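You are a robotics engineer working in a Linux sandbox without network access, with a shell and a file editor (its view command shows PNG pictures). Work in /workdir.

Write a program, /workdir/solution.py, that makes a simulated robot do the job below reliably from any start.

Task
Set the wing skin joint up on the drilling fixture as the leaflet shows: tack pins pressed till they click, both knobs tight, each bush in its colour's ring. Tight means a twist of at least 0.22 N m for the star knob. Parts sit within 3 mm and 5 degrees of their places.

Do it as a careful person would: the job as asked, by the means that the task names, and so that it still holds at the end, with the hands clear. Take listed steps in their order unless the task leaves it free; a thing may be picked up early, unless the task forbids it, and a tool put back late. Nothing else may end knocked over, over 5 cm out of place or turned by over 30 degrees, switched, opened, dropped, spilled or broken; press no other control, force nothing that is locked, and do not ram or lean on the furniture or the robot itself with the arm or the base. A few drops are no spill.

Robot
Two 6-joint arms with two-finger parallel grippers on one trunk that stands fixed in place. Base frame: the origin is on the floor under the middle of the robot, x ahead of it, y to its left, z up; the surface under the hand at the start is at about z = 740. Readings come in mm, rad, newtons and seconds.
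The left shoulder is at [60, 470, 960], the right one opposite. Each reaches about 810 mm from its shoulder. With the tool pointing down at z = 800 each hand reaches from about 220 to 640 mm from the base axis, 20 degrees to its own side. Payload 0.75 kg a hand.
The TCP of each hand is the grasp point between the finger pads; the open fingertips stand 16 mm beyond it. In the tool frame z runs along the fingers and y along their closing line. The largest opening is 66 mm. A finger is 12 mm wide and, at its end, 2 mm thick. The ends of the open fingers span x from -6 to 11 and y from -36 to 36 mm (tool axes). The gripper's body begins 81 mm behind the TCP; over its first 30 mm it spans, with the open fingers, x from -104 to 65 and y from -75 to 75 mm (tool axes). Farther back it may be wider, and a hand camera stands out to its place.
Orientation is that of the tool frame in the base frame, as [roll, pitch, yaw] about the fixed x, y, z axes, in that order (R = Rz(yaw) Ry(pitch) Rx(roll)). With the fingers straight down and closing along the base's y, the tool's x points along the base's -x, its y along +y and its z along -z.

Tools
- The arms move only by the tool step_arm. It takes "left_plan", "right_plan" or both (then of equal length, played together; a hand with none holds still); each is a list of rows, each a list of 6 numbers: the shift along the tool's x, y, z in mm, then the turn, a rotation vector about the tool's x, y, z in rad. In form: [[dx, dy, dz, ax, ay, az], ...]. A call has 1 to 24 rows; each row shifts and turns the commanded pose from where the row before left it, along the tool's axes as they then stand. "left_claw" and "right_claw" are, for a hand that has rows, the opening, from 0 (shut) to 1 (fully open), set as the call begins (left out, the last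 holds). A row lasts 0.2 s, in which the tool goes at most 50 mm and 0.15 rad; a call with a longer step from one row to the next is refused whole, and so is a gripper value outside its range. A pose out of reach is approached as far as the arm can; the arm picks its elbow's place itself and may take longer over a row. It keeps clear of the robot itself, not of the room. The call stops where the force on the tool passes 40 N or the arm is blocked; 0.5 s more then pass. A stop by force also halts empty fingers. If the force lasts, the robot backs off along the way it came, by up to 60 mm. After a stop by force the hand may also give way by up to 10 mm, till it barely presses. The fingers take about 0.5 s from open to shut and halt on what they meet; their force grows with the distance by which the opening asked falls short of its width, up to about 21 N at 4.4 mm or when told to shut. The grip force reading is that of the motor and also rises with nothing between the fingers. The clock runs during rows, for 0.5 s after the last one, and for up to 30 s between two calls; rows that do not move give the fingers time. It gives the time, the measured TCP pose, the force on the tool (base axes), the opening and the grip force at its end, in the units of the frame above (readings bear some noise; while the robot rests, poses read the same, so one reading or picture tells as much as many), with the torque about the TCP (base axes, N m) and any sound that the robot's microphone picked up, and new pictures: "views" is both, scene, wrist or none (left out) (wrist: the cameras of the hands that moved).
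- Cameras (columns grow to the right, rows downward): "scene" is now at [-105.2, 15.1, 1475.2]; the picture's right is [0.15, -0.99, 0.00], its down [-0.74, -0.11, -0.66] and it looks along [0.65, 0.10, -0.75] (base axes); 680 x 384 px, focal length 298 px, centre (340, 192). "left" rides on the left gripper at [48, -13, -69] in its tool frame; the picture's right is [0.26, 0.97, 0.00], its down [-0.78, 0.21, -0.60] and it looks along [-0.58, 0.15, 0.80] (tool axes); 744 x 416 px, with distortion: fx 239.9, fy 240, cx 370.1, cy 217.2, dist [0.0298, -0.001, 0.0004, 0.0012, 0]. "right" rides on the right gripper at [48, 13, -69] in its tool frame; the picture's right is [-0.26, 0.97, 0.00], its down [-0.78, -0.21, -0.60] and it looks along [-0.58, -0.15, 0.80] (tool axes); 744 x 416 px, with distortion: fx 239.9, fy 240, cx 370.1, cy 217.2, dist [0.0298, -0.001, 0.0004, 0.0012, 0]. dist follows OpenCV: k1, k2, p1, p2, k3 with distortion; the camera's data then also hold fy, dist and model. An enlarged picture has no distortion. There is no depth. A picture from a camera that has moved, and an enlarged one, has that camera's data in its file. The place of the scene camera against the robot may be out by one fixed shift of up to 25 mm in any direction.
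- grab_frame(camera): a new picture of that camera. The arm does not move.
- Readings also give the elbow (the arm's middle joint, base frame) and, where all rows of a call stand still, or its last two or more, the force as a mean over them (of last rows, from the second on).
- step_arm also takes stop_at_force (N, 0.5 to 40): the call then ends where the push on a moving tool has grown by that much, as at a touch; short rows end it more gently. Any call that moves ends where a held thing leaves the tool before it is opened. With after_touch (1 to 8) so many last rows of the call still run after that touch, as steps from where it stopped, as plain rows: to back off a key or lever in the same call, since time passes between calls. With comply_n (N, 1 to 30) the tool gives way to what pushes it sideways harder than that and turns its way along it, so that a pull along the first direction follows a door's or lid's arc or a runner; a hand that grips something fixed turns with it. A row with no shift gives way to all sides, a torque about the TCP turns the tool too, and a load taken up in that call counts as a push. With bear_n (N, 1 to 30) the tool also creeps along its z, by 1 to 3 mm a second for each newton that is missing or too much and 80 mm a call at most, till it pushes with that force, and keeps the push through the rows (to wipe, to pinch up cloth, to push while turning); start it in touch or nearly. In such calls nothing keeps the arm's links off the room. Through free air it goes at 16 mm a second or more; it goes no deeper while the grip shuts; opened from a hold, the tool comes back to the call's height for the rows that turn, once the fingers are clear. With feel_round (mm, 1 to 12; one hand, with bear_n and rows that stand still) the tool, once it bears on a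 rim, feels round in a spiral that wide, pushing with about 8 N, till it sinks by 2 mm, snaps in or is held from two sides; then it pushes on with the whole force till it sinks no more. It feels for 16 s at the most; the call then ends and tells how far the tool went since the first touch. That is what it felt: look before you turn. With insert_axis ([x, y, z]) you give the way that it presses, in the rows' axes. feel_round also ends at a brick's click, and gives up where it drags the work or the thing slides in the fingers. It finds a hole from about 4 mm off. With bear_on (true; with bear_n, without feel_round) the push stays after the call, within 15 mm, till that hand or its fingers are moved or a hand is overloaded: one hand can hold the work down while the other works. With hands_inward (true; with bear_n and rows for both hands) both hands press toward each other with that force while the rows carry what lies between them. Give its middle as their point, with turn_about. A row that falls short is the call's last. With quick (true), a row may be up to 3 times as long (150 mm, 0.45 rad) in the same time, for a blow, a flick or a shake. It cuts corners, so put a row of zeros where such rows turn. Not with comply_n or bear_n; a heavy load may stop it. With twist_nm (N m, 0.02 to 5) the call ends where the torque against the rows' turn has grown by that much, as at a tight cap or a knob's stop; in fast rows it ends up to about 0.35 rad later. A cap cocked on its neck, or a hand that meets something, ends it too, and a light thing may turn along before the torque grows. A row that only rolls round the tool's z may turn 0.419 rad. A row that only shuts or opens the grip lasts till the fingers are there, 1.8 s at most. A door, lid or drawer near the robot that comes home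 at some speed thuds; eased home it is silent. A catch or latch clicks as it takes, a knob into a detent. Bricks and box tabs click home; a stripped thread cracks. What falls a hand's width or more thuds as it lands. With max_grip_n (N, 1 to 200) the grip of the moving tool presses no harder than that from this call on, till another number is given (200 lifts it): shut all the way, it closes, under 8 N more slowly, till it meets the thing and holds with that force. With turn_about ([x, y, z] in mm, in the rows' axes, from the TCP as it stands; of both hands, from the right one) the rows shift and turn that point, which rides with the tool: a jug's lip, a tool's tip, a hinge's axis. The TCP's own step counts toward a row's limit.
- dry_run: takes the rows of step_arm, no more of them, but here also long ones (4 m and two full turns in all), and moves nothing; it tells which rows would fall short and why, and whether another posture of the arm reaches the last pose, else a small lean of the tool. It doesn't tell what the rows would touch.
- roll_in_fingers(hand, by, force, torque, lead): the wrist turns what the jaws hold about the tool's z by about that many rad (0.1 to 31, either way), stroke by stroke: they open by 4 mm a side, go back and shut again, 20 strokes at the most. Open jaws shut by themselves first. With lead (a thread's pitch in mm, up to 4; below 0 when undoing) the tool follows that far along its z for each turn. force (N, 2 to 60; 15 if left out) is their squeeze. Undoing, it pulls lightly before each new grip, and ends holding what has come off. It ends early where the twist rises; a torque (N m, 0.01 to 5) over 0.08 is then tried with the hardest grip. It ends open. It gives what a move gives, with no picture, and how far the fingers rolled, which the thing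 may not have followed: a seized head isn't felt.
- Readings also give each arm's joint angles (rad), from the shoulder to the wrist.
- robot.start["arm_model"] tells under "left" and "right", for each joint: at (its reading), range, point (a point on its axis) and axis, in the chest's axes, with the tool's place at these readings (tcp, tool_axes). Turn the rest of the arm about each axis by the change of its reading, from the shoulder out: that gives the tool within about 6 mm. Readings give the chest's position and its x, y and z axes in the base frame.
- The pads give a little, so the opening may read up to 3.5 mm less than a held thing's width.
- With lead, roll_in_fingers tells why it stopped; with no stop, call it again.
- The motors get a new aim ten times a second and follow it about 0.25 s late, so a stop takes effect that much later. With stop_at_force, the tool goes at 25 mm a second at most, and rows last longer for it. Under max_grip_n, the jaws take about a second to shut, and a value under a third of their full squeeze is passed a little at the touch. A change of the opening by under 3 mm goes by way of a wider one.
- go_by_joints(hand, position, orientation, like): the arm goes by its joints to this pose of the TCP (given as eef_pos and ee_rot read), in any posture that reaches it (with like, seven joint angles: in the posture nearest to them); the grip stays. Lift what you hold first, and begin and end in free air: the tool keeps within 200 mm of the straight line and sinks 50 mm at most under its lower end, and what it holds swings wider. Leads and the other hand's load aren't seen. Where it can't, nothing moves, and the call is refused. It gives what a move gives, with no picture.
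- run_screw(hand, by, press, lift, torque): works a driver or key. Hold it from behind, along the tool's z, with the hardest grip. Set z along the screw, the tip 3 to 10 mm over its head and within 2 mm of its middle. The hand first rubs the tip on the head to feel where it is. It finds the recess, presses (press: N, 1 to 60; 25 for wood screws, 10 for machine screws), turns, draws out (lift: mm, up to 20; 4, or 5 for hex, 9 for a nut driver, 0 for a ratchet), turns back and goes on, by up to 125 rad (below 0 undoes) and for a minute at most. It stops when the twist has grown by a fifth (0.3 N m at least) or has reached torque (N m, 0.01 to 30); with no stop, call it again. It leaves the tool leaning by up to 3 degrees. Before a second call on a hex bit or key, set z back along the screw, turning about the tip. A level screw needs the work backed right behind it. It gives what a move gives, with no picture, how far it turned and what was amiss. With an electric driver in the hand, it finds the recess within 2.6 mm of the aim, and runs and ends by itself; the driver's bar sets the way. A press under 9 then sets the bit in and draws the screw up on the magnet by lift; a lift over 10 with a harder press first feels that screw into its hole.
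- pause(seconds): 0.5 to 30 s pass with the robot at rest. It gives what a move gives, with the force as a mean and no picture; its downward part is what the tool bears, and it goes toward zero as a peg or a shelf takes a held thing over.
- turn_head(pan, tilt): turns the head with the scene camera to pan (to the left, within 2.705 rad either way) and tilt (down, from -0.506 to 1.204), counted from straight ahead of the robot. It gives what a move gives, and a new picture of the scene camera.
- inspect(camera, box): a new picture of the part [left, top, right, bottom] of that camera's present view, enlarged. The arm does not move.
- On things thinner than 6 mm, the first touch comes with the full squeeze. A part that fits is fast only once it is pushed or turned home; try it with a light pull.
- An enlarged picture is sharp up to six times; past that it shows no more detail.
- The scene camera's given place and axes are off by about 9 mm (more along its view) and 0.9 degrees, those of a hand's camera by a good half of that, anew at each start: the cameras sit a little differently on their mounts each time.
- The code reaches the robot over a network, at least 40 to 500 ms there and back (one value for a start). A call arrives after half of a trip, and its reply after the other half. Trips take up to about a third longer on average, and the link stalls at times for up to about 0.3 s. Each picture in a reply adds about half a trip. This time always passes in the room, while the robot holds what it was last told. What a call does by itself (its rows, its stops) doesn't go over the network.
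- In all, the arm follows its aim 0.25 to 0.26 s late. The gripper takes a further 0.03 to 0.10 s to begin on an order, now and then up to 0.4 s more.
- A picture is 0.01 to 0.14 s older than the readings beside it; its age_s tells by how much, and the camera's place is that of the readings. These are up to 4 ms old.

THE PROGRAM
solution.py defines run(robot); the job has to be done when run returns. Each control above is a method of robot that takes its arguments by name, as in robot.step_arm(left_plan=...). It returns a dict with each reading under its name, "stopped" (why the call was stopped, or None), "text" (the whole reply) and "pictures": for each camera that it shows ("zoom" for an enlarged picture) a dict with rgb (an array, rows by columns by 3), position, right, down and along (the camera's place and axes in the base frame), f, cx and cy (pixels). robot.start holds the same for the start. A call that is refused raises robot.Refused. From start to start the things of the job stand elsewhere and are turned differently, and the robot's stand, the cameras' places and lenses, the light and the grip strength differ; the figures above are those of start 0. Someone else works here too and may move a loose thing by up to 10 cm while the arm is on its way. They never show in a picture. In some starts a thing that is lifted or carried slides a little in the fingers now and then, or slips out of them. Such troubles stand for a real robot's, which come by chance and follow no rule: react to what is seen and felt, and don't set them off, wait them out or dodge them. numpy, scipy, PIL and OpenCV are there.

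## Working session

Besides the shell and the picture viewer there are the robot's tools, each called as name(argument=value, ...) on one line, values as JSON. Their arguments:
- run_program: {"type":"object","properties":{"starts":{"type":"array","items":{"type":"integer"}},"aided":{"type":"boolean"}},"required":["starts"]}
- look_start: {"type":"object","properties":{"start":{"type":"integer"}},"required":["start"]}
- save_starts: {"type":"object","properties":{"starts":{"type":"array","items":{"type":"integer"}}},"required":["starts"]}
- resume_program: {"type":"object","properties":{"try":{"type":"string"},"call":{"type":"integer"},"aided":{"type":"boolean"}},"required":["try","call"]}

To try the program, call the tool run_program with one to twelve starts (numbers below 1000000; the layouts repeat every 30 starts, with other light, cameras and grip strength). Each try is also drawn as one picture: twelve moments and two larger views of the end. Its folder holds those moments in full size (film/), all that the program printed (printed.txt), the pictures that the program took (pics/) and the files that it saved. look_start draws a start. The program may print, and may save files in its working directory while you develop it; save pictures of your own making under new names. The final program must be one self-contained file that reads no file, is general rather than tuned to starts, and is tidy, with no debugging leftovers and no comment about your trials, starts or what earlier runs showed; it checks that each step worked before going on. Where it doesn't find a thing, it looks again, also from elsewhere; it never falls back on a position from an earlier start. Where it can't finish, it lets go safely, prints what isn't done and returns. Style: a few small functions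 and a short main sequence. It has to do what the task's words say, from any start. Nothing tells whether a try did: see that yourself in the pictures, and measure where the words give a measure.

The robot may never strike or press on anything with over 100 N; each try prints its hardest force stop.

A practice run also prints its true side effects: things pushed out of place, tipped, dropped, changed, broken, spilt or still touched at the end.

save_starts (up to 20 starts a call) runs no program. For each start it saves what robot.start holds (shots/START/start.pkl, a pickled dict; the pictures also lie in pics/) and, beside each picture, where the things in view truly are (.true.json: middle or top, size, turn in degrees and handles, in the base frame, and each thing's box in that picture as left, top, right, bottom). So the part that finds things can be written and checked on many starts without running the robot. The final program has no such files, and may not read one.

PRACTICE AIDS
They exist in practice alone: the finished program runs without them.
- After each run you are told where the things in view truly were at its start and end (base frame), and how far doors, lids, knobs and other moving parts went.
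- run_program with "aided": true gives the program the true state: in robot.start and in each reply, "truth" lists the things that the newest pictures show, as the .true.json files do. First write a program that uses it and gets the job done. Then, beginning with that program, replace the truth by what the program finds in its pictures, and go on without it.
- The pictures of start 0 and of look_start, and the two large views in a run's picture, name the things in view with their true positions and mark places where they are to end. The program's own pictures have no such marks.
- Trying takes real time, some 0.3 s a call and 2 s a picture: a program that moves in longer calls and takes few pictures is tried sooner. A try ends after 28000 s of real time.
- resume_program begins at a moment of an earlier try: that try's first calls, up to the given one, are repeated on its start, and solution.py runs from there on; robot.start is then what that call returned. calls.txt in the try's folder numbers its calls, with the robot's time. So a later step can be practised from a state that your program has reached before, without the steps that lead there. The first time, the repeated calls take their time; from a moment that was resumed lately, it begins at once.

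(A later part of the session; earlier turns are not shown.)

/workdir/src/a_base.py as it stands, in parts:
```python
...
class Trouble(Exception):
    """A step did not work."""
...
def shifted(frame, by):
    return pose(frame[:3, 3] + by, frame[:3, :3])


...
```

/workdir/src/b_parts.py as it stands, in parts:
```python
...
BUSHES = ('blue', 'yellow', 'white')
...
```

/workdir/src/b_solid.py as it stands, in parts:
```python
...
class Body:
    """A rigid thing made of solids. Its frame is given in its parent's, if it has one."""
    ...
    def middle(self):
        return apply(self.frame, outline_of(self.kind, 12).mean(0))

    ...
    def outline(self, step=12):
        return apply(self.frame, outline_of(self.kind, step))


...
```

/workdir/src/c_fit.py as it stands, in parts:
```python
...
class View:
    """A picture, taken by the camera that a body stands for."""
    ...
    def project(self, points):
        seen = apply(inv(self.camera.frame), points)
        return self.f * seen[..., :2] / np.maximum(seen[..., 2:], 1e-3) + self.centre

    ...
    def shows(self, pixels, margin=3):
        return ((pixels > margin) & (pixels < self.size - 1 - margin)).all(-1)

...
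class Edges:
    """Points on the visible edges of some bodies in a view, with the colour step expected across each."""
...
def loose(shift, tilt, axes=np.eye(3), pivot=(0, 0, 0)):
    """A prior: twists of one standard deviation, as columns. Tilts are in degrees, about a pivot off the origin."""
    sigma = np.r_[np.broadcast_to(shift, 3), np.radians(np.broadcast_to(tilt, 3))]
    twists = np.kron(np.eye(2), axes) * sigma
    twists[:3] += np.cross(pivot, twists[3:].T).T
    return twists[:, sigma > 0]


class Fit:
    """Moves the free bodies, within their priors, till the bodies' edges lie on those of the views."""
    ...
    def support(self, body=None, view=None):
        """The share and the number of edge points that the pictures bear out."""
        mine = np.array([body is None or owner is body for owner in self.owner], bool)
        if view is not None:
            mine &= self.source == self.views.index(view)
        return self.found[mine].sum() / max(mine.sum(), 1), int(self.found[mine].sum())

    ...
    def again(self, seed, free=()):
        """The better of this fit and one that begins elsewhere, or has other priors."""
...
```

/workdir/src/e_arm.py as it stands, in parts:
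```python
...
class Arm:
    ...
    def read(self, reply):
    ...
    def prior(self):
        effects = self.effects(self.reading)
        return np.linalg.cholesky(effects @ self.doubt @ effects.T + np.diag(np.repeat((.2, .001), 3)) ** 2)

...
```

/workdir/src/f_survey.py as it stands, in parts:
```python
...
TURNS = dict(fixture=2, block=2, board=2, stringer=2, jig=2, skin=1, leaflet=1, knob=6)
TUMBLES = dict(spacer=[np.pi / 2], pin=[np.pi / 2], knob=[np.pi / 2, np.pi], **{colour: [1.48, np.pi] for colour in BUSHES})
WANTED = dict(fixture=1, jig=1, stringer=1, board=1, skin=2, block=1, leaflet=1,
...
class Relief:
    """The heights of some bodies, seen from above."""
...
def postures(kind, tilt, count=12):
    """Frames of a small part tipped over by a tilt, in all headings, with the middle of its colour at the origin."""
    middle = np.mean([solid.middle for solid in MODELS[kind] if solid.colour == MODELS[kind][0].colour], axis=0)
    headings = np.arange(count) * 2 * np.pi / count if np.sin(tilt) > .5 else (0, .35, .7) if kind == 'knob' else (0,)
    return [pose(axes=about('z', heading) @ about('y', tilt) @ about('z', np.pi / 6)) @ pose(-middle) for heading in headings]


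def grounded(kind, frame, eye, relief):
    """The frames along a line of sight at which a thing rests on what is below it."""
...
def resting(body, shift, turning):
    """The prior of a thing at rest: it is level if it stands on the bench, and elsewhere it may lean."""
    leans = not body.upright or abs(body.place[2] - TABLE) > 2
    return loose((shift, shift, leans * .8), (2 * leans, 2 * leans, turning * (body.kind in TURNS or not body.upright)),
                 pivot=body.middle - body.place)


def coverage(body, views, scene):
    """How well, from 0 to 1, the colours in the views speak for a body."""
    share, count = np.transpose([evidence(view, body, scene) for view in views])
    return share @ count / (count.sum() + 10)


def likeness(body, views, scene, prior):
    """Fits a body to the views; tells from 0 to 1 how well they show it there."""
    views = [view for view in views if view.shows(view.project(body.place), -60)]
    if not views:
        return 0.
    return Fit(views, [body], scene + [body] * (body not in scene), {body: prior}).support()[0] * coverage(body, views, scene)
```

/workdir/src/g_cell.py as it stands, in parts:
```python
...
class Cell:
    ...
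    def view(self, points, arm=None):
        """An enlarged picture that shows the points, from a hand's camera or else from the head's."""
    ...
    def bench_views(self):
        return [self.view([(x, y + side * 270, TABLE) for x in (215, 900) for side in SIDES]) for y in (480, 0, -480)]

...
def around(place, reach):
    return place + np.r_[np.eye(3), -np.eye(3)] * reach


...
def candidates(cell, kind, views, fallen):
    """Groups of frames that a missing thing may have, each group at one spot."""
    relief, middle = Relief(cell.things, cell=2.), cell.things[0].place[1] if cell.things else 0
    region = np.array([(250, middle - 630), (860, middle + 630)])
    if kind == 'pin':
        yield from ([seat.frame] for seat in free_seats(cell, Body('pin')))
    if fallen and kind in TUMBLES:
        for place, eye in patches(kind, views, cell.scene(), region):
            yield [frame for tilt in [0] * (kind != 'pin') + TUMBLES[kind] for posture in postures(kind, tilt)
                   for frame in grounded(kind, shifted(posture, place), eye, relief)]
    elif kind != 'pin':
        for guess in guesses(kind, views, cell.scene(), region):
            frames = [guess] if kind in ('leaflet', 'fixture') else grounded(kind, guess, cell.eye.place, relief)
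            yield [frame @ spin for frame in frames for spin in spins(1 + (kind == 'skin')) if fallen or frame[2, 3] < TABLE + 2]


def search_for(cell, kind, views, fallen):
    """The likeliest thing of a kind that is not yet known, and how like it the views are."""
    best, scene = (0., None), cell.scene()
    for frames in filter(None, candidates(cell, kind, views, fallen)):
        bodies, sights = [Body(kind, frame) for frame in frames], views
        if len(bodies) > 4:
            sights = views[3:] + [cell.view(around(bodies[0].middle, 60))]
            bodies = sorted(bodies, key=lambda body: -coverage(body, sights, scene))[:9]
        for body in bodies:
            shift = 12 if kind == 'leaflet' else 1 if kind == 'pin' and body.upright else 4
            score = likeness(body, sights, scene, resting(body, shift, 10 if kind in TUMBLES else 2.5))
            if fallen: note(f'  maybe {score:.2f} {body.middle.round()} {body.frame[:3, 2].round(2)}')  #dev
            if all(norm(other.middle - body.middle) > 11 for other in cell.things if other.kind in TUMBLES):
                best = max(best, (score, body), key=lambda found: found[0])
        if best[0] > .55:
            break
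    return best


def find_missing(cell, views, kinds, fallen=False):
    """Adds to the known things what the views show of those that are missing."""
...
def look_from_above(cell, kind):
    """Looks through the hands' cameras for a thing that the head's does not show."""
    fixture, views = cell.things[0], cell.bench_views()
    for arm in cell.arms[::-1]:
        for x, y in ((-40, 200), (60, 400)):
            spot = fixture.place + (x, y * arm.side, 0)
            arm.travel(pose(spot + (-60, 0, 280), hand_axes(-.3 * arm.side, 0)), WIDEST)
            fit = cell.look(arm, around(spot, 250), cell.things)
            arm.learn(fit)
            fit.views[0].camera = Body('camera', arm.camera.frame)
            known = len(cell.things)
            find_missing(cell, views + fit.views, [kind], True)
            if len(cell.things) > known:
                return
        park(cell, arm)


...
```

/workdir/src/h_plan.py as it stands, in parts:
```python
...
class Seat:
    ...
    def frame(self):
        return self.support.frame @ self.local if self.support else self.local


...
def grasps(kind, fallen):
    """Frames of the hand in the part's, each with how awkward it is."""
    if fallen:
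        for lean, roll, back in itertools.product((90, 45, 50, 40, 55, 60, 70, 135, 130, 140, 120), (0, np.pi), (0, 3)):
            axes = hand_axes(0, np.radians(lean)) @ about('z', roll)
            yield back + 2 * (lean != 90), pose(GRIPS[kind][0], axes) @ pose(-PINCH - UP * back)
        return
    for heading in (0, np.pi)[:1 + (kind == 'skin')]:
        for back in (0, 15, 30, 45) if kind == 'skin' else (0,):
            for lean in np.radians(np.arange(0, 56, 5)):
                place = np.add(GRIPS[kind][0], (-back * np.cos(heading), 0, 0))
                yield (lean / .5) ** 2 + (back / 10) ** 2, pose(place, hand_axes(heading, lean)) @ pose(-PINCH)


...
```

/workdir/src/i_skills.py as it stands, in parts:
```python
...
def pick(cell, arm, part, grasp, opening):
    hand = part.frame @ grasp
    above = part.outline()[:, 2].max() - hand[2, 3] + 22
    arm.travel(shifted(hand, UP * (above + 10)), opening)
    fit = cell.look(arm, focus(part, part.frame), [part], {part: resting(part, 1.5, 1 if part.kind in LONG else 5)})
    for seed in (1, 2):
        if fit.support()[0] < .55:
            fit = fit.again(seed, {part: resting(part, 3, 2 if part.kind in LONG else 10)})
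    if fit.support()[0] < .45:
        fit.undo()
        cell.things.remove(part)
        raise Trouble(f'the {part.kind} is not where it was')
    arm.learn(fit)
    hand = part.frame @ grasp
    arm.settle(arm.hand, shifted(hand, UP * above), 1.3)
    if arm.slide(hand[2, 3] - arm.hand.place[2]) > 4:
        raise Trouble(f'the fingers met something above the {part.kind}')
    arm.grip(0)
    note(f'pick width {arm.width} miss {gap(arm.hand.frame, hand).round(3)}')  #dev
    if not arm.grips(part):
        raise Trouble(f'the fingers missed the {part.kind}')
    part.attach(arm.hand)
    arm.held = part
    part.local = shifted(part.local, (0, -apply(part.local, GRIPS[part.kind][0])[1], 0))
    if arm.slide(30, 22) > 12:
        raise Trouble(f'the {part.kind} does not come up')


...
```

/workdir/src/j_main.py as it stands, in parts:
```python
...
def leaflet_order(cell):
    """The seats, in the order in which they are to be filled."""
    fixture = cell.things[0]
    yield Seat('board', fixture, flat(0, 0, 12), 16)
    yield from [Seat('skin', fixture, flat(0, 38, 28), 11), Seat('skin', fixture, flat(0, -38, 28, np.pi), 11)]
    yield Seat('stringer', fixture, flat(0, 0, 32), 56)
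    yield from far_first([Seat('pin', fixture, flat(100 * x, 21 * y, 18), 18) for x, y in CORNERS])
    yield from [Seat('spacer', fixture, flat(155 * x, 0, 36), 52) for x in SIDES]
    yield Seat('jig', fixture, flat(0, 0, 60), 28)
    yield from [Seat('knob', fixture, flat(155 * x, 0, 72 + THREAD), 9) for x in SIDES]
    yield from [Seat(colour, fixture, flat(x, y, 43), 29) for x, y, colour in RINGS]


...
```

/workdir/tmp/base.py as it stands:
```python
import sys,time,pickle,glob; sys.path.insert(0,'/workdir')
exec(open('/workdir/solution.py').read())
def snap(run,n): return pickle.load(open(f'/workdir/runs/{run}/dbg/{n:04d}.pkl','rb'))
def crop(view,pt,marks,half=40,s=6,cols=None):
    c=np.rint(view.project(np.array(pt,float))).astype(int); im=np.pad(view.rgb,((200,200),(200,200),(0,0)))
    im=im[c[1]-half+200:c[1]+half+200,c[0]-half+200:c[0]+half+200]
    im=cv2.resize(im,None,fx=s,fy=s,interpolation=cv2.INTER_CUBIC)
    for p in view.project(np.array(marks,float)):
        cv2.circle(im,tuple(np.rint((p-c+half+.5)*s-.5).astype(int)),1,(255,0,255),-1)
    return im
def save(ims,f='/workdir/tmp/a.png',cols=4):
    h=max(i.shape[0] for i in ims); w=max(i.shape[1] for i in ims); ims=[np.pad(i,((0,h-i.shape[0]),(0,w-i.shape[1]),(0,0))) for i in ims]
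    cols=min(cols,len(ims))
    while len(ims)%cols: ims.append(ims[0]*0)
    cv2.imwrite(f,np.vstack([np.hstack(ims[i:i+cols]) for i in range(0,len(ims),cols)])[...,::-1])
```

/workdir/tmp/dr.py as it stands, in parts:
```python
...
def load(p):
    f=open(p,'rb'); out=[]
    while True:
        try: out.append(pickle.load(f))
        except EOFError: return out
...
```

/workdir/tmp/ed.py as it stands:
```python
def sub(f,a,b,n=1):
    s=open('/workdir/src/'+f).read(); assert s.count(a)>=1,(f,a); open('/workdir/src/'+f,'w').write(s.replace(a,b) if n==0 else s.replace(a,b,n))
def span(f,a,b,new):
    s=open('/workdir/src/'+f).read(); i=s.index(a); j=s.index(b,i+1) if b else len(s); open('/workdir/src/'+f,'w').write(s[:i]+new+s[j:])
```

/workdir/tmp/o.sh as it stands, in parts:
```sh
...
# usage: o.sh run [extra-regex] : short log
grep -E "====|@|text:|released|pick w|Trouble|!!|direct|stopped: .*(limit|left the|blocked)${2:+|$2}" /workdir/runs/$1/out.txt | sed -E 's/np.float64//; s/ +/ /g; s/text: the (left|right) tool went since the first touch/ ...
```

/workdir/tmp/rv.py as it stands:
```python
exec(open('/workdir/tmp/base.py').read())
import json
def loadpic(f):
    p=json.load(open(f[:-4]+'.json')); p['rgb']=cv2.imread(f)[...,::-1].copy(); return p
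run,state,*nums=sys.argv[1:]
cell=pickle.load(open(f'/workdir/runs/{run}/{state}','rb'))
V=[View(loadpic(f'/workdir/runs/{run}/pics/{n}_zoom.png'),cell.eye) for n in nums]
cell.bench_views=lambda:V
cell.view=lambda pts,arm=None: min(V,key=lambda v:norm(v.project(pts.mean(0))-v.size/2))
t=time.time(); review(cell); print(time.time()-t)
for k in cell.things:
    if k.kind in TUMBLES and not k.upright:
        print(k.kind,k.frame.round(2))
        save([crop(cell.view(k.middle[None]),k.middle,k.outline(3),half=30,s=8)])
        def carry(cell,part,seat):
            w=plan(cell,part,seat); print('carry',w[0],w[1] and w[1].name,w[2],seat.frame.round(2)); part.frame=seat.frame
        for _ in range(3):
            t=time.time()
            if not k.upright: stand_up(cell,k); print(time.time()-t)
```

View /workdir/tmp/a.png

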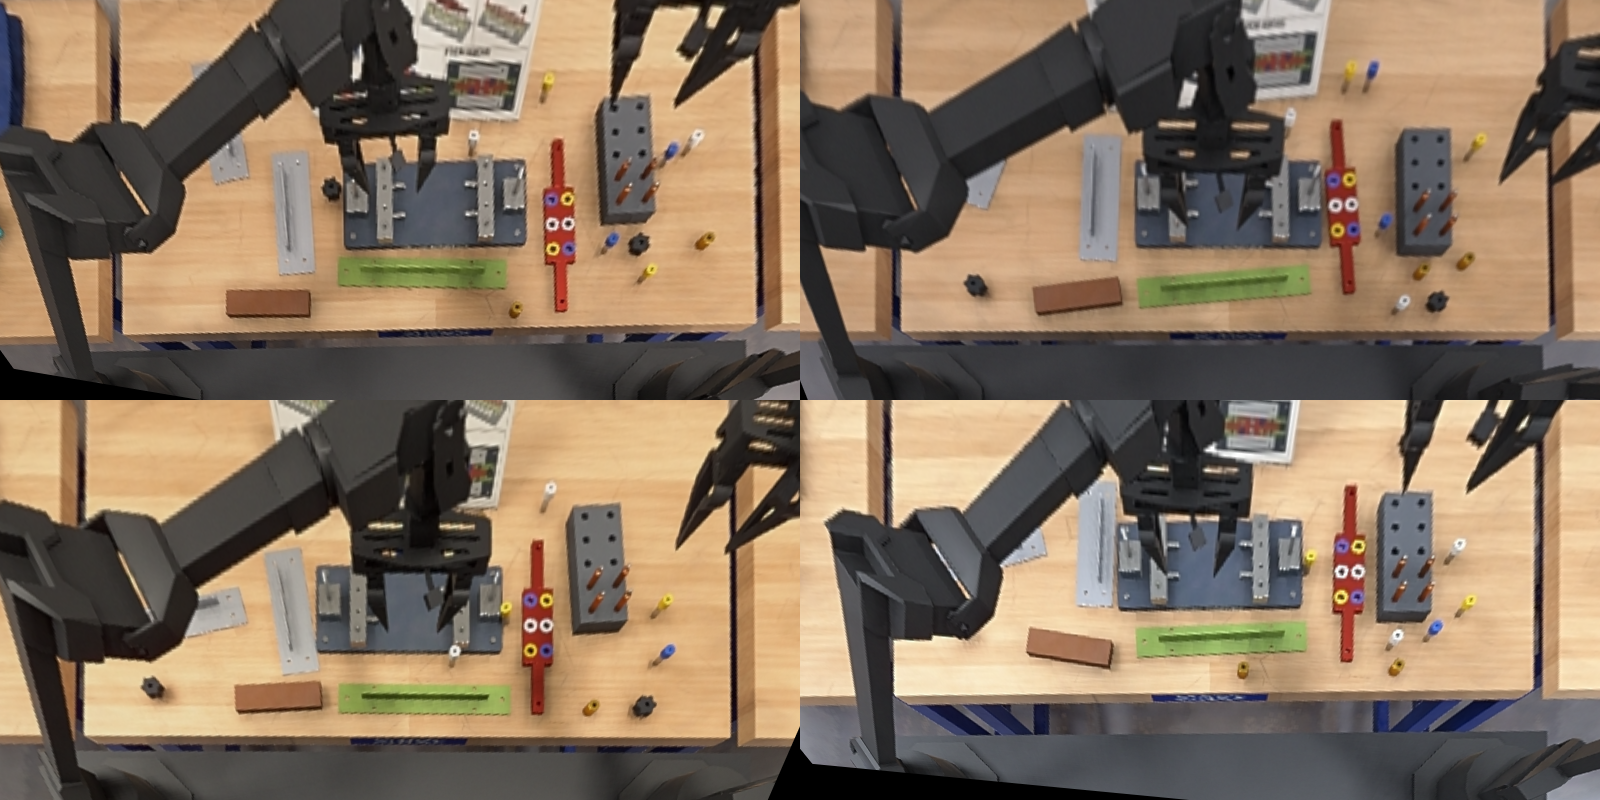

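```bash
cd /workdir && export OMP_NUM_THREADS=1; sed -i 's/^t=time.time(); review/cell.things.remove(cell.loose_parts("knob")[0]); t=time.time(); review/' tmp/rv.py; python tmp/rv.py 027_start3 state0395_1.pkl 443 444 445 | grep -v '^check'
```

```text
  maybe 0.40 [396. 481. 756.] [0. 0. 1.]
  maybe 0.40 [396. 481. 756.] [0. 0. 1.]
  maybe 0.32 [402. 481. 758.] [-0.88 -0.47  0.01]
  maybe 0.36 [399. 482. 758.] [-0.98 -0.22 -0.  ]
  maybe 0.38 [397. 485. 758.] [-0.29 -0.96  0.01]
  maybe 0.42 [396. 481. 756.] [0. 0. 1.]
  maybe 0.34 [397. 485. 758.] [-0.36 -0.93 -0.  ]
  maybe 0.40 [398. 481. 758.] [-0.75  0.66 -0.  ]
  maybe 0.61 [395. 484. 758.] [ 0.69 -0.73  0.01]
find knob 0.61 (array([395.1, 483.5, 758. ]), array([ 0.69, -0.73,  0.01]))
3.5032365322113037
knob [[  0.36   0.63   0.69 384.53]
 [  0.33   0.6   -0.73 494.68]
 [ -0.87   0.49   0.01 757.85]
 [  0.     0.     0.     1.  ]]
carry 5.970314350182577 left [[-0.557  0.5    0.663 -5.739]
 [ 0.321  0.866 -0.383  3.313]
 [-0.766  0.    -0.643 27.216]
 [ 0.     0.     0.     1.   ]] [[  1.     0.     0.   327.48]
 [  0.     1.     0.    11.39]
 [  0.     0.     1.   740.  ]
 [  0.     0.     0.     1.  ]]
0.6342418193817139
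```

View /workdir/tmp/a.png

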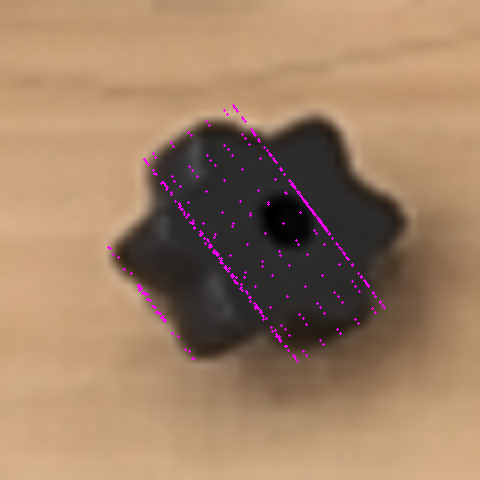

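```bash
cd /workdir && export OMP_NUM_THREADS=1; cat > tmp/k2.py <<'E'
exec(open('/workdir/tmp/base.py').read())
import json
def loadpic(f):
    p=json.load(open(f[:-4]+'.json')); p['rgb']=cv2.imread(f)[...,::-1].copy(); return p
cell,views,bodies,free=snap('027_start3',398)
cell.things.remove(bodies[0])
v=View(loadpic('/workdir/runs/027_start3/pics/443_zoom.png'),cell.eye)
rel=Relief(cell.things,cell=2.)
res=[]
for tilt in (0,1.06,np.pi/2,np.pi):
  for p in postures('knob',tilt,16):
    for f in grounded('knob',shifted(p,(396,482,755)),cell.eye.place,rel):
        b=Body('knob',f); cov=coverage(b,[v],cell.things)
        s=likeness(b,[v],cell.things,resting(b,4,10)); res.append((s,cov,tilt,b))
res.sort(key=lambda r:-r[0])
for s,cov,t,b in res[:10]: print(round(s,2),round(cov,2),round(t,2),b.frame[:3,2].round(2),b.middle.round())
ims=[]
for s,cov,t,b in res[:3]:
    e=Edges(v,[b],[b],2); ims.append(crop(v,b.middle,e.points,half=30,s=6))
    e=Edges(views[0],[b],[b],2); ims.append(crop(views[0],b.middle,e.points,half=180,s=1))
save(ims[::2]+ims[1::2],cols=3)
E
python tmp/k2.py
```

```text
0.71 0.84 1.06 [ 0.02 -0.87  0.49] [396. 484. 757.]
0.65 0.84 1.06 [-0.13 -0.86  0.5 ] [397. 484. 757.]
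0.56 0.74 1.57 [ 0.69 -0.73  0.01] [395. 484. 758.]
0.54 0.65 1.57 [ 0.73 -0.68  0.01] [394. 484. 758.]
0.53 0.8 1.06 [ 0.15 -0.86  0.49] [395. 485. 758.]
0.53 0.71 1.57 [ 0.72 -0.7   0.  ] [394. 484. 758.]
0.45 0.8 0 [0. 0. 1.] [396. 481. 756.]
0.44 0.69 1.57 [-0.69  0.73 -0.02] [399. 480. 758.]
0.44 0.62 1.06 [-0.08  0.87  0.48] [395. 478. 757.]
0.43 0.76 1.57 [-0.76  0.65 -0.  ] [398. 481. 758.]
```

View /workdir/tmp/a.png

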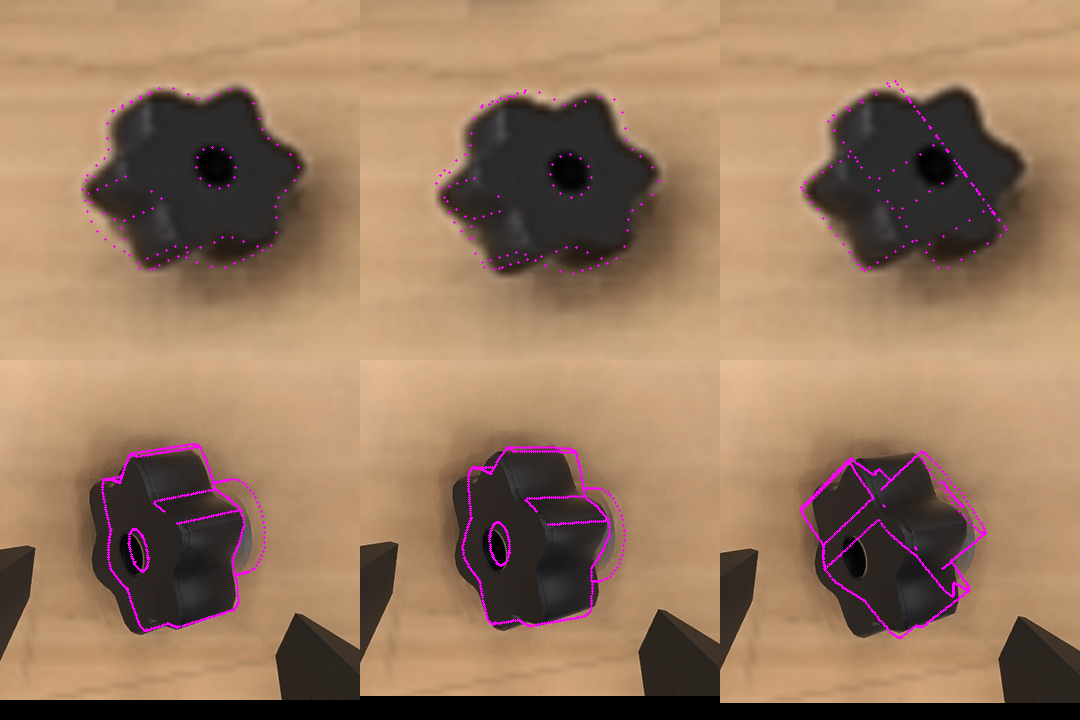

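```bash
cd /workdir && export OMP_NUM_THREADS=1; cat >> tmp/k2.py <<'E'
b=res[0][3]
fit=Fit([v,views[0]],[b],[b],{b:loose(3,10,pivot=b.middle-b.place),cell.arms[0].hand:cell.arms[0].prior()},3)
for s in (1,2,3): fit=fit.again(s)
print(fit.support(),'tilt',np.arccos(b.frame[2,2]),b.frame.round(2),'lowest',b.outline(3)[:,2].min())
ims=[crop(v,b.middle,Edges(v,[b],[b],2).points,half=30,s=6),crop(views[0],b.middle,Edges(views[0],[b],[b],2).points,half=180,s=1)]
for n in sorted(glob.glob('runs/026_start2/dbg/*.jpg'))[-1:]: ims.append(cv2.resize(cv2.imread(n)[...,::-1][:,:744],(642,360)))
save(ims)
E
python tmp/k2.py | tail -5
```

```text
0.43 0.76 1.57 [-0.76  0.65 -0.  ] [398. 481. 758.]
(np.float64(0.6303501945525292), 162) tilt 0.8991177649372297 [[  0.51   0.86  -0.06 397.61]
 [ -0.56   0.28  -0.78 494.85]
 [ -0.66   0.43   0.62 747.49]
 [  0.     0.     0.     1.  ]] lowest 739.1775263368365
```

View /workdir/tmp/a.png

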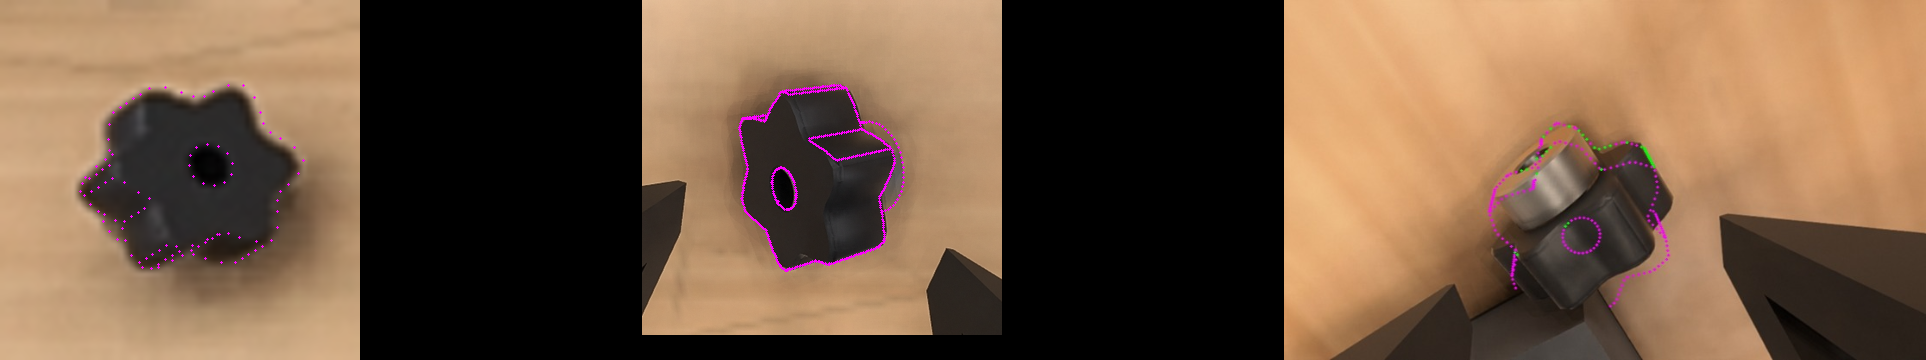

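```bash
cd /workdir && export OMP_NUM_THREADS=1; python - <<'E'
exec(open('tmp/ed.py').read())
sub('f_survey.py','knob=[np.pi / 2, np.pi], **{colour: [1.48, np.pi] for colour in BUSHES})','knob=[np.pi / 2, .92, np.pi],\n               **{colour: [1.48, np.pi] for colour in BUSHES})')
sub('g_cell.py','''            sights = views[3:] + [cell.view(around(bodies[0].middle, 60))]
            bodies = sorted(bodies, key=lambda body: -coverage(body, sights, scene))[:9]
''','''            close = [view for view in views if view.camera is not cell.eye and view.shows(view.project(bodies[0].middle))]
            sights = close or [cell.view(around(bodies[0].middle, 60))]
            bodies = sorted(bodies, key=lambda body: -coverage(body, sights, scene))[:12]
''')
sub('g_cell.py','''            fit.views[0].camera = Body('camera', arm.camera.frame)
            known = len(cell.things)
            find_missing(cell, views + fit.views, [kind], True)
''','''            known = len(cell.things)
            find_missing(cell, fit.views, [kind], True)
''')
sub('g_cell.py','fixture, views = cell.things[0], cell.bench_views()\n','fixture = cell.things[0]\n')
sub('g_cell.py','region = np.array([(250, middle - 630), (860, middle + 630)])','region = np.array([(210, middle - 640), (860, middle + 640)])')
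sub('h_plan.py','(90, 45, 50, 40, 55, 60, 70, 135, 130, 140, 120)','(90, 45, 50, 40, 30, 55, 60, 70, 135, 130, 140, 120)')
sub('i_skills.py','''        cell.things.remove(part)
        raise Trouble(f'the {part.kind} is not where it was')''','''        cell.things.remove(part)
        find_missing(cell, fit.views, {part.kind} & set(TUMBLES), True)
        raise Trouble(f'the {part.kind} is not where it was')''')
E
python build.py; python tmp/rv.py 027_start3 state0395_1.pkl 443 444 445 | grep -v '^check' | tail -14
```

```text
find knob 0.67 (array([395.9, 482.5, 757.9]), array([-0.05, -0.79,  0.61]))
6.642740488052368
knob [[  0.48   0.88  -0.05 396.57]
 [ -0.55   0.26  -0.79 494.74]
 [ -0.68   0.41   0.61 748.64]
 [  0.     0.     0.     1.  ]]
carry 3.1242878340433613 left [[-0.75   0.5    0.433 -2.663]
 [ 0.433  0.866 -0.25   1.538]
 [-0.5   -0.    -0.866 28.926]
 [ 0.     0.     0.     1.   ]] [[  1.     0.     0.   327.48]
 [  0.     1.     0.    11.39]
 [  0.     0.     1.   740.  ]
 [  0.     0.     0.     1.  ]]
0.6153652667999268
```

run_program(starts=[6,7,9,10])

```text
start 6: the program ran to its end; ended at 3258 s after 1217 calls; force stops 0; side effects: none; picture: runs/028_start6/film.png
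truly, at the start (base frame, mm): backing board middle [304.0, 280.0, 748.0], turned -91.0 degrees; skin panel middle [493.0, 229.0, 752.0], turned 3.0 degrees; skin panel middle [687.0, 379.0, 752.0], turned -169.0 degrees; primed splice stringer middle [365.0, -33.0, 752.0], turned -92.0 degrees; drill jig bar middle [451.0, -312.0, 746.0], turned -179.0 degrees; blue slip bush middle [572.0, -519.0, 761.0], turned -166.0 degrees; blue slip bush middle [401.0, -402.0, 761.0], turned 104.0 degrees; yellow slip bush middle [339.0, -474.0, 761.0], turned 106.0 degrees; yellow slip bush middle [711.0, -282.0, 761.0], turned -6.0 degrees; white slip bush middle [606.0, -136.0, 761.0], turned 88.0 degrees; white slip bush middle [595.0, -565.0, 761.0], turned 80.0 degrees; brass spacer middle [410.0, -598.0, 752.0], turned 43.0 degrees; brass spacer middle [280.0, -220.0, 752.0], turned 97.0 degrees; copper tack pin middle [477.0, -417.0, 784.0], turned -88.0 degrees; copper tack pin middle [479.0, -467.0, 784.0], turned -88.0 degrees; copper tack pin middle [523.0, -416.0, 784.0], turned -88.0 degrees
truly, at the end (base frame, mm): backing board middle [501.0, -59.0, 760.0], turned -90.0 degrees; skin panel middle [538.0, -60.0, 780.0], turned -90.0 degrees; skin panel middle [462.0, -60.0, 780.0], turned 90.0 degrees; primed splice stringer middle [501.0, -60.0, 784.0], turned -90.0 degrees; drill jig bar middle [500.0, -60.0, 806.0], turned -90.0 degrees; blue slip bush middle [572.0, -519.0, 761.0], turned -166.0 degrees; blue slip bush middle [401.0, -402.0, 761.0], turned 104.0 degrees; yellow slip bush middle [339.0, -474.0, 761.0], turned 106.0 degrees; yellow slip bush middle [711.0, -282.0, 761.0], turned -6.0 degrees; white slip bush middle [606.0, -136.0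, 761.0], turned 88.0 degrees; white slip bush middle [595.0, -565.0, 761.0], turned 80.0 degrees; brass spacer middle [501.0, -215.0, 788.0], turned 89.0 degrees; copper tack pin middle [521.0, -160.0, 789.0], turned -40.0 degrees; copper tack pin middle [479.0, -160.0, 789.0], turned -57.0 degrees; copper tack pin middle [521.0, 40.0, 788.0], turned 31.0 degrees; star knob middle [527.0, 146.0, 753.0], turned 71.0 degrees
Not done: knob, knob, yellow, yellow, blue, blue, white, white (the knob does not get tight).

start 7: the program ran to its end; ended at 3523 s after 1391 calls; force stops 0; side effects: none; picture: runs/028_start7/film.png
truly, at the start (base frame, mm): backing board middle [316.0, 352.0, 748.0], turned -90.0 degrees; skin panel middle [497.0, 288.0, 752.0], turned 1.0 degrees; skin panel middle [532.0, 514.0, 752.0], turned 135.0 degrees; primed splice stringer middle [354.0, 46.0, 752.0], turned 83.0 degrees; drill jig bar middle [467.0, -195.0, 746.0], turned 0.0 degrees; blue slip bush middle [553.0, -259.0, 761.0], turned -170.0 degrees; blue slip bush middle [620.0, -11.0, 761.0], turned -121.0 degrees; yellow slip bush middle [431.0, -509.0, 761.0], turned 172.0 degrees; yellow slip bush middle [653.0, -333.0, 761.0], turned -23.0 degrees; white slip bush middle [674.0, -261.0, 761.0], turned -156.0 degrees; white slip bush middle [617.0, -105.0, 761.0], turned -100.0 degrees; brass spacer middle [303.0, -316.0, 752.0], turned 173.0 degrees; brass spacer middle [679.0, -155.0, 752.0], turned 175.0 degrees; copper tack pin middle [397.0, -326.0, 784.0], turned -88.0 degrees; copper tack pin middle [398.0, -376.0, 784.0], turned -88.0 degrees; copper tack pin middle [443.0, -325.0, 784.0], turned -88.0 degrees
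truly, at the end (base frame, mm): backing board middle [500.0, 40.0, 760.0], turned -90.0 degrees; skin panel middle [538.0, 40.0, 780.0], turned -90.0 degrees; skin panel middle [462.0, 40.0, 780.0], turned 90.0 degrees; primed splice stringer middle [500.0, 40.0, 784.0], turned 90.0 degrees; drill jig bar middle [500.0, 40.0, 806.0], turned 90.0 degrees; blue slip bush middle [553.0, -259.0, 761.0], turned -170.0 degrees; blue slip bush middle [620.0, -11.0, 761.0], turned -121.0 degrees; yellow slip bush middle [431.0, -509.0, 761.0], turned 172.0 degrees; yellow slip bush middle [653.0, -333.0, 761.0], turned -23.0 degrees; white slip bush middle [674.0, -261.0, 761.0], turned -156.0 degrees; white slip bush middle [617.0, -105.0, 761.0], turned -100.0 degrees; brass spacer middle [500.0, -115.0, 788.0], turned -173.0 degrees; copper tack pin middle [479.0, -60.0, 788.0], turned -103.0 degrees; copper tack pin middle [521.0, 140.0, 789.0], turned -17.0 degrees; copper tack pin middle [521.0, -60.0, 789.0], turned -87.0 degrees; copper tack pin middle [479.0, 140.0, 788.0], turned -17.0 degrees
Not done: knob, knob, yellow, yellow, blue, blue, white, white (the knob does not get tight).

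start 9: the program ran to its end; ended at 2977 s after 1192 calls; force stops 0; side effects: none; picture: runs/028_start9/film.png
truly, at the start (base frame, mm): backing board middle [315.0, 237.0, 748.0], turned 97.0 degrees; skin panel middle [516.0, 194.0, 752.0], turned -2.0 degrees; skin panel middle [621.0, 409.0, 752.0], turned -21.0 degrees; primed splice stringer middle [339.0, -51.0, 752.0], turned -85.0 degrees; drill jig bar middle [495.0, -289.0, 746.0], turned 4.0 degrees; blue slip bush middle [738.0, -339.0, 761.0], turned 155.0 degrees; blue slip bush middle [443.0, -359.0, 761.0], turned 93.0 degrees; yellow slip bush middle [736.0, -295.0, 761.0], turned -50.0 degrees; yellow slip bush middle [599.0, -543.0, 761.0], turned 152.0 degrees; white slip bush middle [644.0, -178.0, 761.0], turned -23.0 degrees; white slip bush middle [287.0, -391.0, 761.0], turned -81.0 degrees; brass spacer middle [362.0, -442.0, 752.0], turned 37.0 degrees; brass spacer middle [382.0, -531.0, 752.0], turned -132.0 degrees; copper tack pin middle [423.0, -420.0, 784.0], turned -90.0 degrees; copper tack pin middle [423.0, -470.0, 784.0], turned -90.0 degrees; copper tack pin middle [469.0, -420.0, 784.0], turned -90.0 degrees
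truly, at the end (base frame, mm): backing board middle [501.0, -60.0, 760.0], turned 90.0 degrees; skin panel middle [462.0, -60.0, 780.0], turned 90.0 degrees; skin panel middle [539.0, -60.0, 780.0], turned -90.0 degrees; primed splice stringer middle [500.0, -61.0, 784.0], turned -90.0 degrees; drill jig bar middle [500.0, -61.0, 806.0], turned 90.0 degrees; blue slip bush middle [738.0, -339.0, 761.0], turned 155.0 degrees; blue slip bush middle [443.0, -359.0, 761.0], turned 93.0 degrees; yellow slip bush middle [736.0, -295.0, 761.0], turned -50.0 degrees; yellow slip bush middle [599.0, -543.0, 761.0], turned 152.0 degrees; white slip bush middle [644.0, -178.0, 761.0], turned -23.0 degrees; white slip bush middle [287.0, -391.0, 761.0], turned -81.0 degrees; brass spacer middle [500.0, 95.0, 788.0], turned 53.0 degrees; brass spacer middle [501.0, -215.0, 788.0], turned -68.0 degrees; copper tack pin middle [521.0, -160.0, 789.0], turned -57.0 degrees; copper tack pin middle [479.0, -160.0, 789.0], turned -30.0 degrees; copper tack pin middle [521.0, 40.0, 788.0], turned -136.0 degrees
Not done: knob, knob, yellow, yellow, blue, blue, white, white (the knob does not get tight).

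start 10: the program ran to its end; ended at 3088 s after 1259 calls; force stops 0; side effects: none; picture: runs/028_start10/film.png
truly, at the start (base frame, mm): backing board middle [323.0, 248.0, 748.0], turned -87.0 degrees; skin panel middle [499.0, 225.0, 752.0], turned 9.0 degrees; skin panel middle [482.0, 443.0, 752.0], turned -76.0 degrees; primed splice stringer middle [324.0, -41.0, 752.0], turned -90.0 degrees; drill jig bar middle [466.0, -266.0, 746.0], turned 0.0 degrees; blue slip bush middle [592.0, 8.0, 761.0], turned 75.0 degrees; blue slip bush middle [398.0, -505.0, 761.0], turned 127.0 degrees; yellow slip bush middle [478.0, -199.0, 761.0], turned -11.0 degrees; yellow slip bush middle [494.0, -501.0, 761.0], turned -77.0 degrees; white slip bush middle [393.0, -95.0, 761.0], turned -18.0 degrees; white slip bush middle [707.0, -279.0, 761.0], turned 51.0 degrees; brass spacer middle [302.0, -370.0, 752.0], turned -55.0 degrees; brass spacer middle [667.0, -151.0, 752.0], turned 91.0 degrees; copper tack pin middle [479.0, -359.0, 784.0], turned -86.0 degrees; copper tack pin middle [482.0, -409.0, 784.0], turned -86.0 degrees; copper tack pin middle [525.0, -356.0, 784.0], turned -86.0 degrees
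truly, at the end (base frame, mm): backing board middle [500.0, -11.0, 760.0], turned 90.0 degrees; skin panel middle [539.0, -10.0, 780.0], turned -90.0 degrees; skin panel middle [462.0, -10.0, 780.0], turned 90.0 degrees; primed splice stringer middle [501.0, -10.0, 784.0], turned -90.0 degrees; drill jig bar middle [501.0, -10.0, 806.0], turned 90.0 degrees; blue slip bush middle [414.0, 284.0, 761.0], turned -179.0 degrees; blue slip bush middle [398.0, -505.0, 761.0], turned 127.0 degrees; yellow slip bush middle [478.0, -199.0, 761.0], turned -11.0 degrees; yellow slip bush middle [494.0, -501.0, 761.0], turned -77.0 degrees; white slip bush middle [393.0, -95.0, 761.0], turned -18.0 degrees; white slip bush middle [707.0, -279.0, 761.0], turned 51.0 degrees; brass spacer middle [501.0, -165.0, 788.0], turned -47.0 degrees; brass spacer middle [500.0, 145.0, 788.0], turned 77.0 degrees; copper tack pin middle [521.0, -110.0, 788.0], turned -76.0 degrees; copper tack pin middle [479.0, -110.0, 788.0], turned -62.0 degrees; copper tack pin middle [479.0, 90.0, 788.0], turned -120.0 degrees
Not done: knob, knob, yellow, yellow, blue, blue, white, white (the knob does not get tight).
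```

```bash
cd /workdir; for s in 6 7; do echo == $s; grep -E "====|!!|@ knob|@ stroke" runs/028_start$s/out.txt | sed -E 's/np.float64//; s/ +/ /g' | cut -c1-150 | awk '/tighten/{t++} t<2' | head -62; done
```

```text
== 6
 47 149 136 ==== stringer [368. -35. 740.] -> [464. 480. 740.] cost 1.0 ('left', (15.0), 20)
 50 173 149 !! the stringer is not where it was
 58 190 172 ==== stringer [308. -2. 740.] -> [464. 480. 740.] cost 0.2 ('left', (1.0), 20)
 78 252 216 ==== board [303. 278. 740.] -> [339. 0. 740.] cost 0.4 ('left', (1.0), 66)
 98 299 248 ==== board [339. 0. 740.] -> [504. -60. 752.] cost 1.4 ('right', (20.0), 66)
 124 364 293 ==== skin [684. 381. 740.] -> [466. -60. 768.] cost 5.4 ('left', (35.0), 20)
 159 460 370 ==== skin [493. 229. 740.] -> [339. 0. 740.] cost 0.2 ('left', (5.0), 20)
 171 495 397 !! the left arm stopped: stopped in row 9 (left hand): the held thing left the tool; the commanded pose is now the measured one
 179 512 414 ==== skin [339. 5. 740.] -> [542. -59. 768.] cost 6.8 ('right', (35.0), 20)
 220 635 519 ==== stringer [464. 478. 740.] -> [339. 0. 740.] cost 0.2 ('left', (1.0), 20)
 241 691 565 ==== stringer [339. 0. 740.] -> [504. -60. 772.] cost 1.5 ('right', (25.0), 20)
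 280 788 658 ==== pin [ 531. -415. 753.] -> [523. 40. 758.] cost 4.3 ('right', (40.0), 28.8)
 309 868 726 ==== pin [ 535. -466. 754.] -> [481. 40. 758.] cost 2.6 ('right', (30.0), 28.8)
 338 949 794 ==== pin [ 485. -417. 753.] -> [ 526. -160. 758.] cost 0.2 ('right', (5.0), 28.8)
 365 1018 853 ==== pin [ 489. -468. 754.] -> [ 484. -160. 758.] cost 0.2 ('right', (1.0), 28.8)
 392 1087 917 ==== spacer [ 421. -600. 740.] -> [ 506. -215. 776.] cost 0.2 ('right', (1.0), 38)
 417 1147 979 ==== spacer [ 285. -223. 740.] -> [339. 0. 740.] cost 0.3 ('right', (1.0), 38)
 436 1192 1012 ==== spacer [339. 0. 740.] -> [501. 95. 776.] cost 0.4 ('left', (10.0), 38)
 465 1267 1074 ==== jig [ 458. -312. 740.] -> [504. -60. 800.] cost 2.5 ('right', (20.0), 66.0)
 505 1374 1181 ==== knob [ 412. -466. 740.] -> [ 506. -215. 819.] cost 0.3 ('right', (1.0), 53)
 527 1429 1224 ==== tighten lean 0.0
 531 1439 1231 @ knob [-0.1 -0.1 6.9] 0.66 hand [ 0.2 -0.5 46. ]
 536 1456 1241 @ stroke False turned 3.13 w 36.3 moved [-0.2 3.7 -1.1] M 0.09 None
 540 1472 1253 @ stroke False turned 3.12 w 36.1 moved [-1.1 6.3 0. ] M 0.13 None
 545 1482 1261 @ knob [-0.2 -0.2 5.6] 0.66 hand [-0.4 -1.8 39.4]
 549 1500 1271 @ stroke False turned 3.13 w 36.6 moved [ 0.9 -0.9 -0.4] M 0.15 None
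 553 1518 1283 @ stroke False turned 3.13 w 35.5 moved [ 2.1 -1.8 -0.2] M 0.07 None
 557 1534 1297 @ stroke False turned 3.13 w 35.3 moved [-0.9 0.2 0. ] M 0.06 None
 561 1550 1308 @ stroke False turned 3.13 w 35.6 moved [-0.5 -0.2 -0.1] M 0.15 None
 565 1567 1319 @ stroke False turned 3.13 w 35.2 moved [ 0. -0.7 0.2] M 0.12 None
 570 1577 1328 @ knob [-0.1 0. 2.9] 0.63 hand [-0.2 -1.2 41.1]
 574 1591 1338 @ stroke False turned 3.13 w 35.3 moved [-3.6 1.5 -1.8] M 0.12 None
 578 1607 1352 @ stroke False turned 3.13 w 35.4 moved [-4.1 1.9 -0.2] M 0.11 None
 582 1624 1369 @ stroke False turned 3.13 w 35.6 moved [-4.4 2. -0.1] M 0.15 None
 588 1653 1406 @ stroke True turned 3.13 w 35.5 moved [-2.3 0.5 0. ] M 0.16 None
 594 1682 1436 @ stroke True turned 3.13 w 35.6 moved [-2.1 0.6 -0.2] M 0.16 None
 599 1692 1445 @ knob [-0.1 0.1 -0.2] 0.63 hand [-0.5 -4. 39.4]
 605 1716 1468 @ stroke True turned 0.72 w 36.5 moved [-0.9 -0.3 -0.6] M 0.12 ght hand): the torque grew by the amount asked; 
 610 1726 1478 @ knob [-0.3 -0.1 -0.6] 0.72 hand [ 2.1 -1.7 41.1]
 616 1744 1491 @ stroke True turned 0.22 w 35.7 moved [ 0.5 -2.5 -0.4] M 0.04 ght hand): the torque grew by the amount asked; 
 621 1753 1501 @ knob [-0.7 0.1 -0.3] 0.60 hand [ 4.1 -5.3 39.2]
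 627 1770 1515 @ stroke True turned 0.23 w 35.3 moved [ 0.8 -2. -0.5] M 0.08 ght hand): the torque grew by the amount asked; 
 632 1780 1523 @ knob [-0.6 0.2 -0.4] 0.62 hand [ 4.7 -4.6 40.7]
 638 1797 1537 @ stroke True turned 0.19 w 35.4 moved [ 0.6 -2.1 -0.2] M 0.1 ght hand): the torque grew by the amount asked; 
 643 1807 1545 @ knob [-0.4 0.1 -0.6] 0.65 hand [ 3.7 -4.7 40. ]
 649 1824 1558 @ stroke True turned 0.22 w 35.2 moved [ 0.2 -1.5 -0.5] M 0.05 ght hand): the torque grew by the amount asked; 
 654 1834 1566 @ knob [-0.2 -0.1 -0.7] 0.67 hand [ 3. -3.2 40. ]
 660 1851 1579 @ stroke True turned 0.26 w 35.2 moved [-0. -1.3 -0.7] M 0.07 ght hand): the torque grew by the amount asked; 
 665 1861 1587 @ knob [-0.1 -0.2 -0.7] 0.69 hand [ 1.5 -3.7 39.2]
 665 1861 1587 !! the knob does not get tight
== 7
 47 134 121 ==== board [309. 373. 740.] -> [498. 64. 752.] cost 4.1 ('left', (25.0), 66)
 72 195 169 ==== skin [522. 538. 740.] -> [460. 63. 768.] cost 0.7 ('left', (10.0), 20)
 101 254 240 ==== skin [491. 312. 740.] -> [536. 65. 768.] cost 9.7 ('left', (35.0), 20)
 129 336 298 ==== stringer [353. 68. 740.] -> [498. 64. 772.] cost 1.9 ('left', (25.0), 20)
 166 404 374 ==== spacer [ 307. -295. 740.] -> [333. 4. 740.] cost 0.5 ('right', (1.0), 38)
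 188 460 416 ==== pin [ 403. -353. 754.] -> [333. 4. 746.] cost 0.3 ('right', (1.0), 28.8)
 212 510 465 ==== pin [333. 4. 746.] -> [517. 164. 758.] cost 0.2 ('left', (5.0), 28.8)
 243 581 529 ==== pin [ 450. -352. 754.] -> [333. 4. 746.] cost 0.2 ('right', (1.0), 28.8)
 269 642 580 ==== pin [333. 4. 746.] -> [475. 164. 758.] cost 0.2 ('left', (5.0), 28.8)
 298 710 640 ==== pin [ 447. -301. 754.] -> [521. -36. 758.] cost 1.3 ('right', (20.0), 28.8)
 328 785 708 ==== pin [ 401. -303. 754.] -> [479. -36. 758.] cost 0.6 ('right', (10.0), 28.8)
 359 854 771 ==== spacer [333. 4. 740.] -> [500. -91. 776.] cost 0.2 ('right', (5.0), 38)
 384 905 812 ==== spacer [ 680. -128. 740.] -> [333. 4. 740.] cost 5.6 ('right', (40.0), 38)
 405 954 851 ==== spacer [333. 4. 740.] -> [495. 219. 776.] cost 0.2 ('left', (5.0), 38)
 433 1019 904 ==== jig [ 469. -171. 740.] -> [333. 4. 740.] cost 0.9 ('right', (15.0), 66.0)
 456 1078 958 ==== jig [333. 4. 740.] -> [498. 64. 800.] cost 1.8 ('left', (25.0), 66.0)
 495 1178 1061 ==== knob [ 399. -433. 740.] -> [500. -91. 819.] cost 0.6 ('right', (5.0), 53)
 519 1235 1106 ==== tighten lean 0.0
 523 1244 1114 @ knob [0.1 0.1 7.1] 0.71 hand [-0.6 0.4 46. ]
 527 1256 1123 @ stroke False turned 3.13 w 36.1 moved [-1.4 4.5 -0.6] M 0.18 None
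 531 1272 1134 @ stroke False turned 3.12 w 35.9 moved [-1.8 5.6 -0.4] M 0.15 None
 536 1281 1143 @ knob [-0. 0. 5.9] 0.75 hand [-3.3 -5.1 32.8]
 540 1295 1154 @ stroke False turned 3.13 w 36.0 moved [-1.2 4.2 -0.3] M 0.17 None
 544 1310 1164 @ stroke False turned 3.13 w 35.8 moved [-2.8 8.1 -0.6] M 0.17 None
 549 1319 1171 @ knob [-0.1 -0.1 4.5] 0.78 hand [-1.4 -2. 37.1]
 559 1352 1191 @ stroke False turned 3.14 w 36.2 moved [-2.2 1.4 -0.6] M 0.17 None
 563 1366 1199 @ stroke False turned 3.13 w 36.1 moved [-1.5 1.2 -0.9] M 0.19 None
 567 1381 1208 @ stroke False turned 3.13 w 35.5 moved [-1.8 1.4 -0.6] M 0.17 None
 571 1397 1217 @ stroke False turned 3.13 w 35.1 moved [-2.6 1.7 -0.4] M 0.19 None
 575 1413 1232 @ stroke False turned 3.12 w 35.3 moved [-0.4 0.7 -0.5] M 0.17 None
 580 1422 1240 @ knob [ 0.3 -0.4 1.4] 0.68 hand [ 1. -2.2 46.8]
 588 1452 1271 @ stroke True turned 3.14 w 36.2 moved [-1.2 3. -0.4] M 0.13 None
 594 1478 1303 @ stroke True turned 3.13 w 36.3 moved [-1.7 4.4 -0.6] M 0.14 None
 600 1504 1336 @ stroke True turned 3.13 w 36.5 moved [-1.5 4.3 -0.4] M 0.18 None
 605 1523 1357 @ stroke True turned 0.90 w 36.5 moved [-2.4 0.1 -0.8] M 0.12 ght hand): the torque grew by the amount asked; 
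 610 1532 1365 @ knob [ 0.1 -0.4 -0.2] 0.78 hand [ 1.6 -4.7 28.2]
 620 1563 1388 @ stroke True turned 0.28 w 35.2 moved [ 0.1 -0.5 0.1] M 0.13 ght hand): the torque grew by the amount asked; 
 625 1572 1395 @ knob [ 0.2 -0.6 -0.2] 0.77 hand [ 2.3 -1.8 38.6]
 636 1603 1417 @ stroke True turned 0.36 w 35.5 moved [-0.7 -1.5 -0.2] M 0.12 ght hand): the torque grew by the amount asked; 
 641 1612 1425 @ knob [ 0.3 -0.6 -0.1] 0.70 hand [ 1.8 -4.1 36.2]
 650 1638 1443 @ stroke True turned 0.36 w 35.5 moved [-0.5 -2. 0. ] M 0.11 ght hand): the torque grew by the amount asked; 
 655 1647 1452 @ knob [ 0.4 -0.3 -0.2] 0.75 hand [ 0.3 -6.4 34.1]
 665 1676 1473 @ stroke True turned 0.35 w 35.3 moved [-0.6 -0.5 -0.7] M 0.09 ght hand): the torque grew by the amount asked; 
 670 1685 1481 @ knob [ 0.5 -0.4 -0.1] 0.75 hand [ 1.3 -3.7 36.9]
 683 1728 1507 @ stroke True turned 0.36 w 35.6 moved [-0.5 -1.4 -1. ] M -0.15 ght hand): the torque grew by the amount asked; 
 688 1736 1516 @ knob [ 0.5 -0.4 -0.1] 0.74 hand [ 0.6 -4.9 42.7]
 688 1736 1516 !! the knob does not get tight
```

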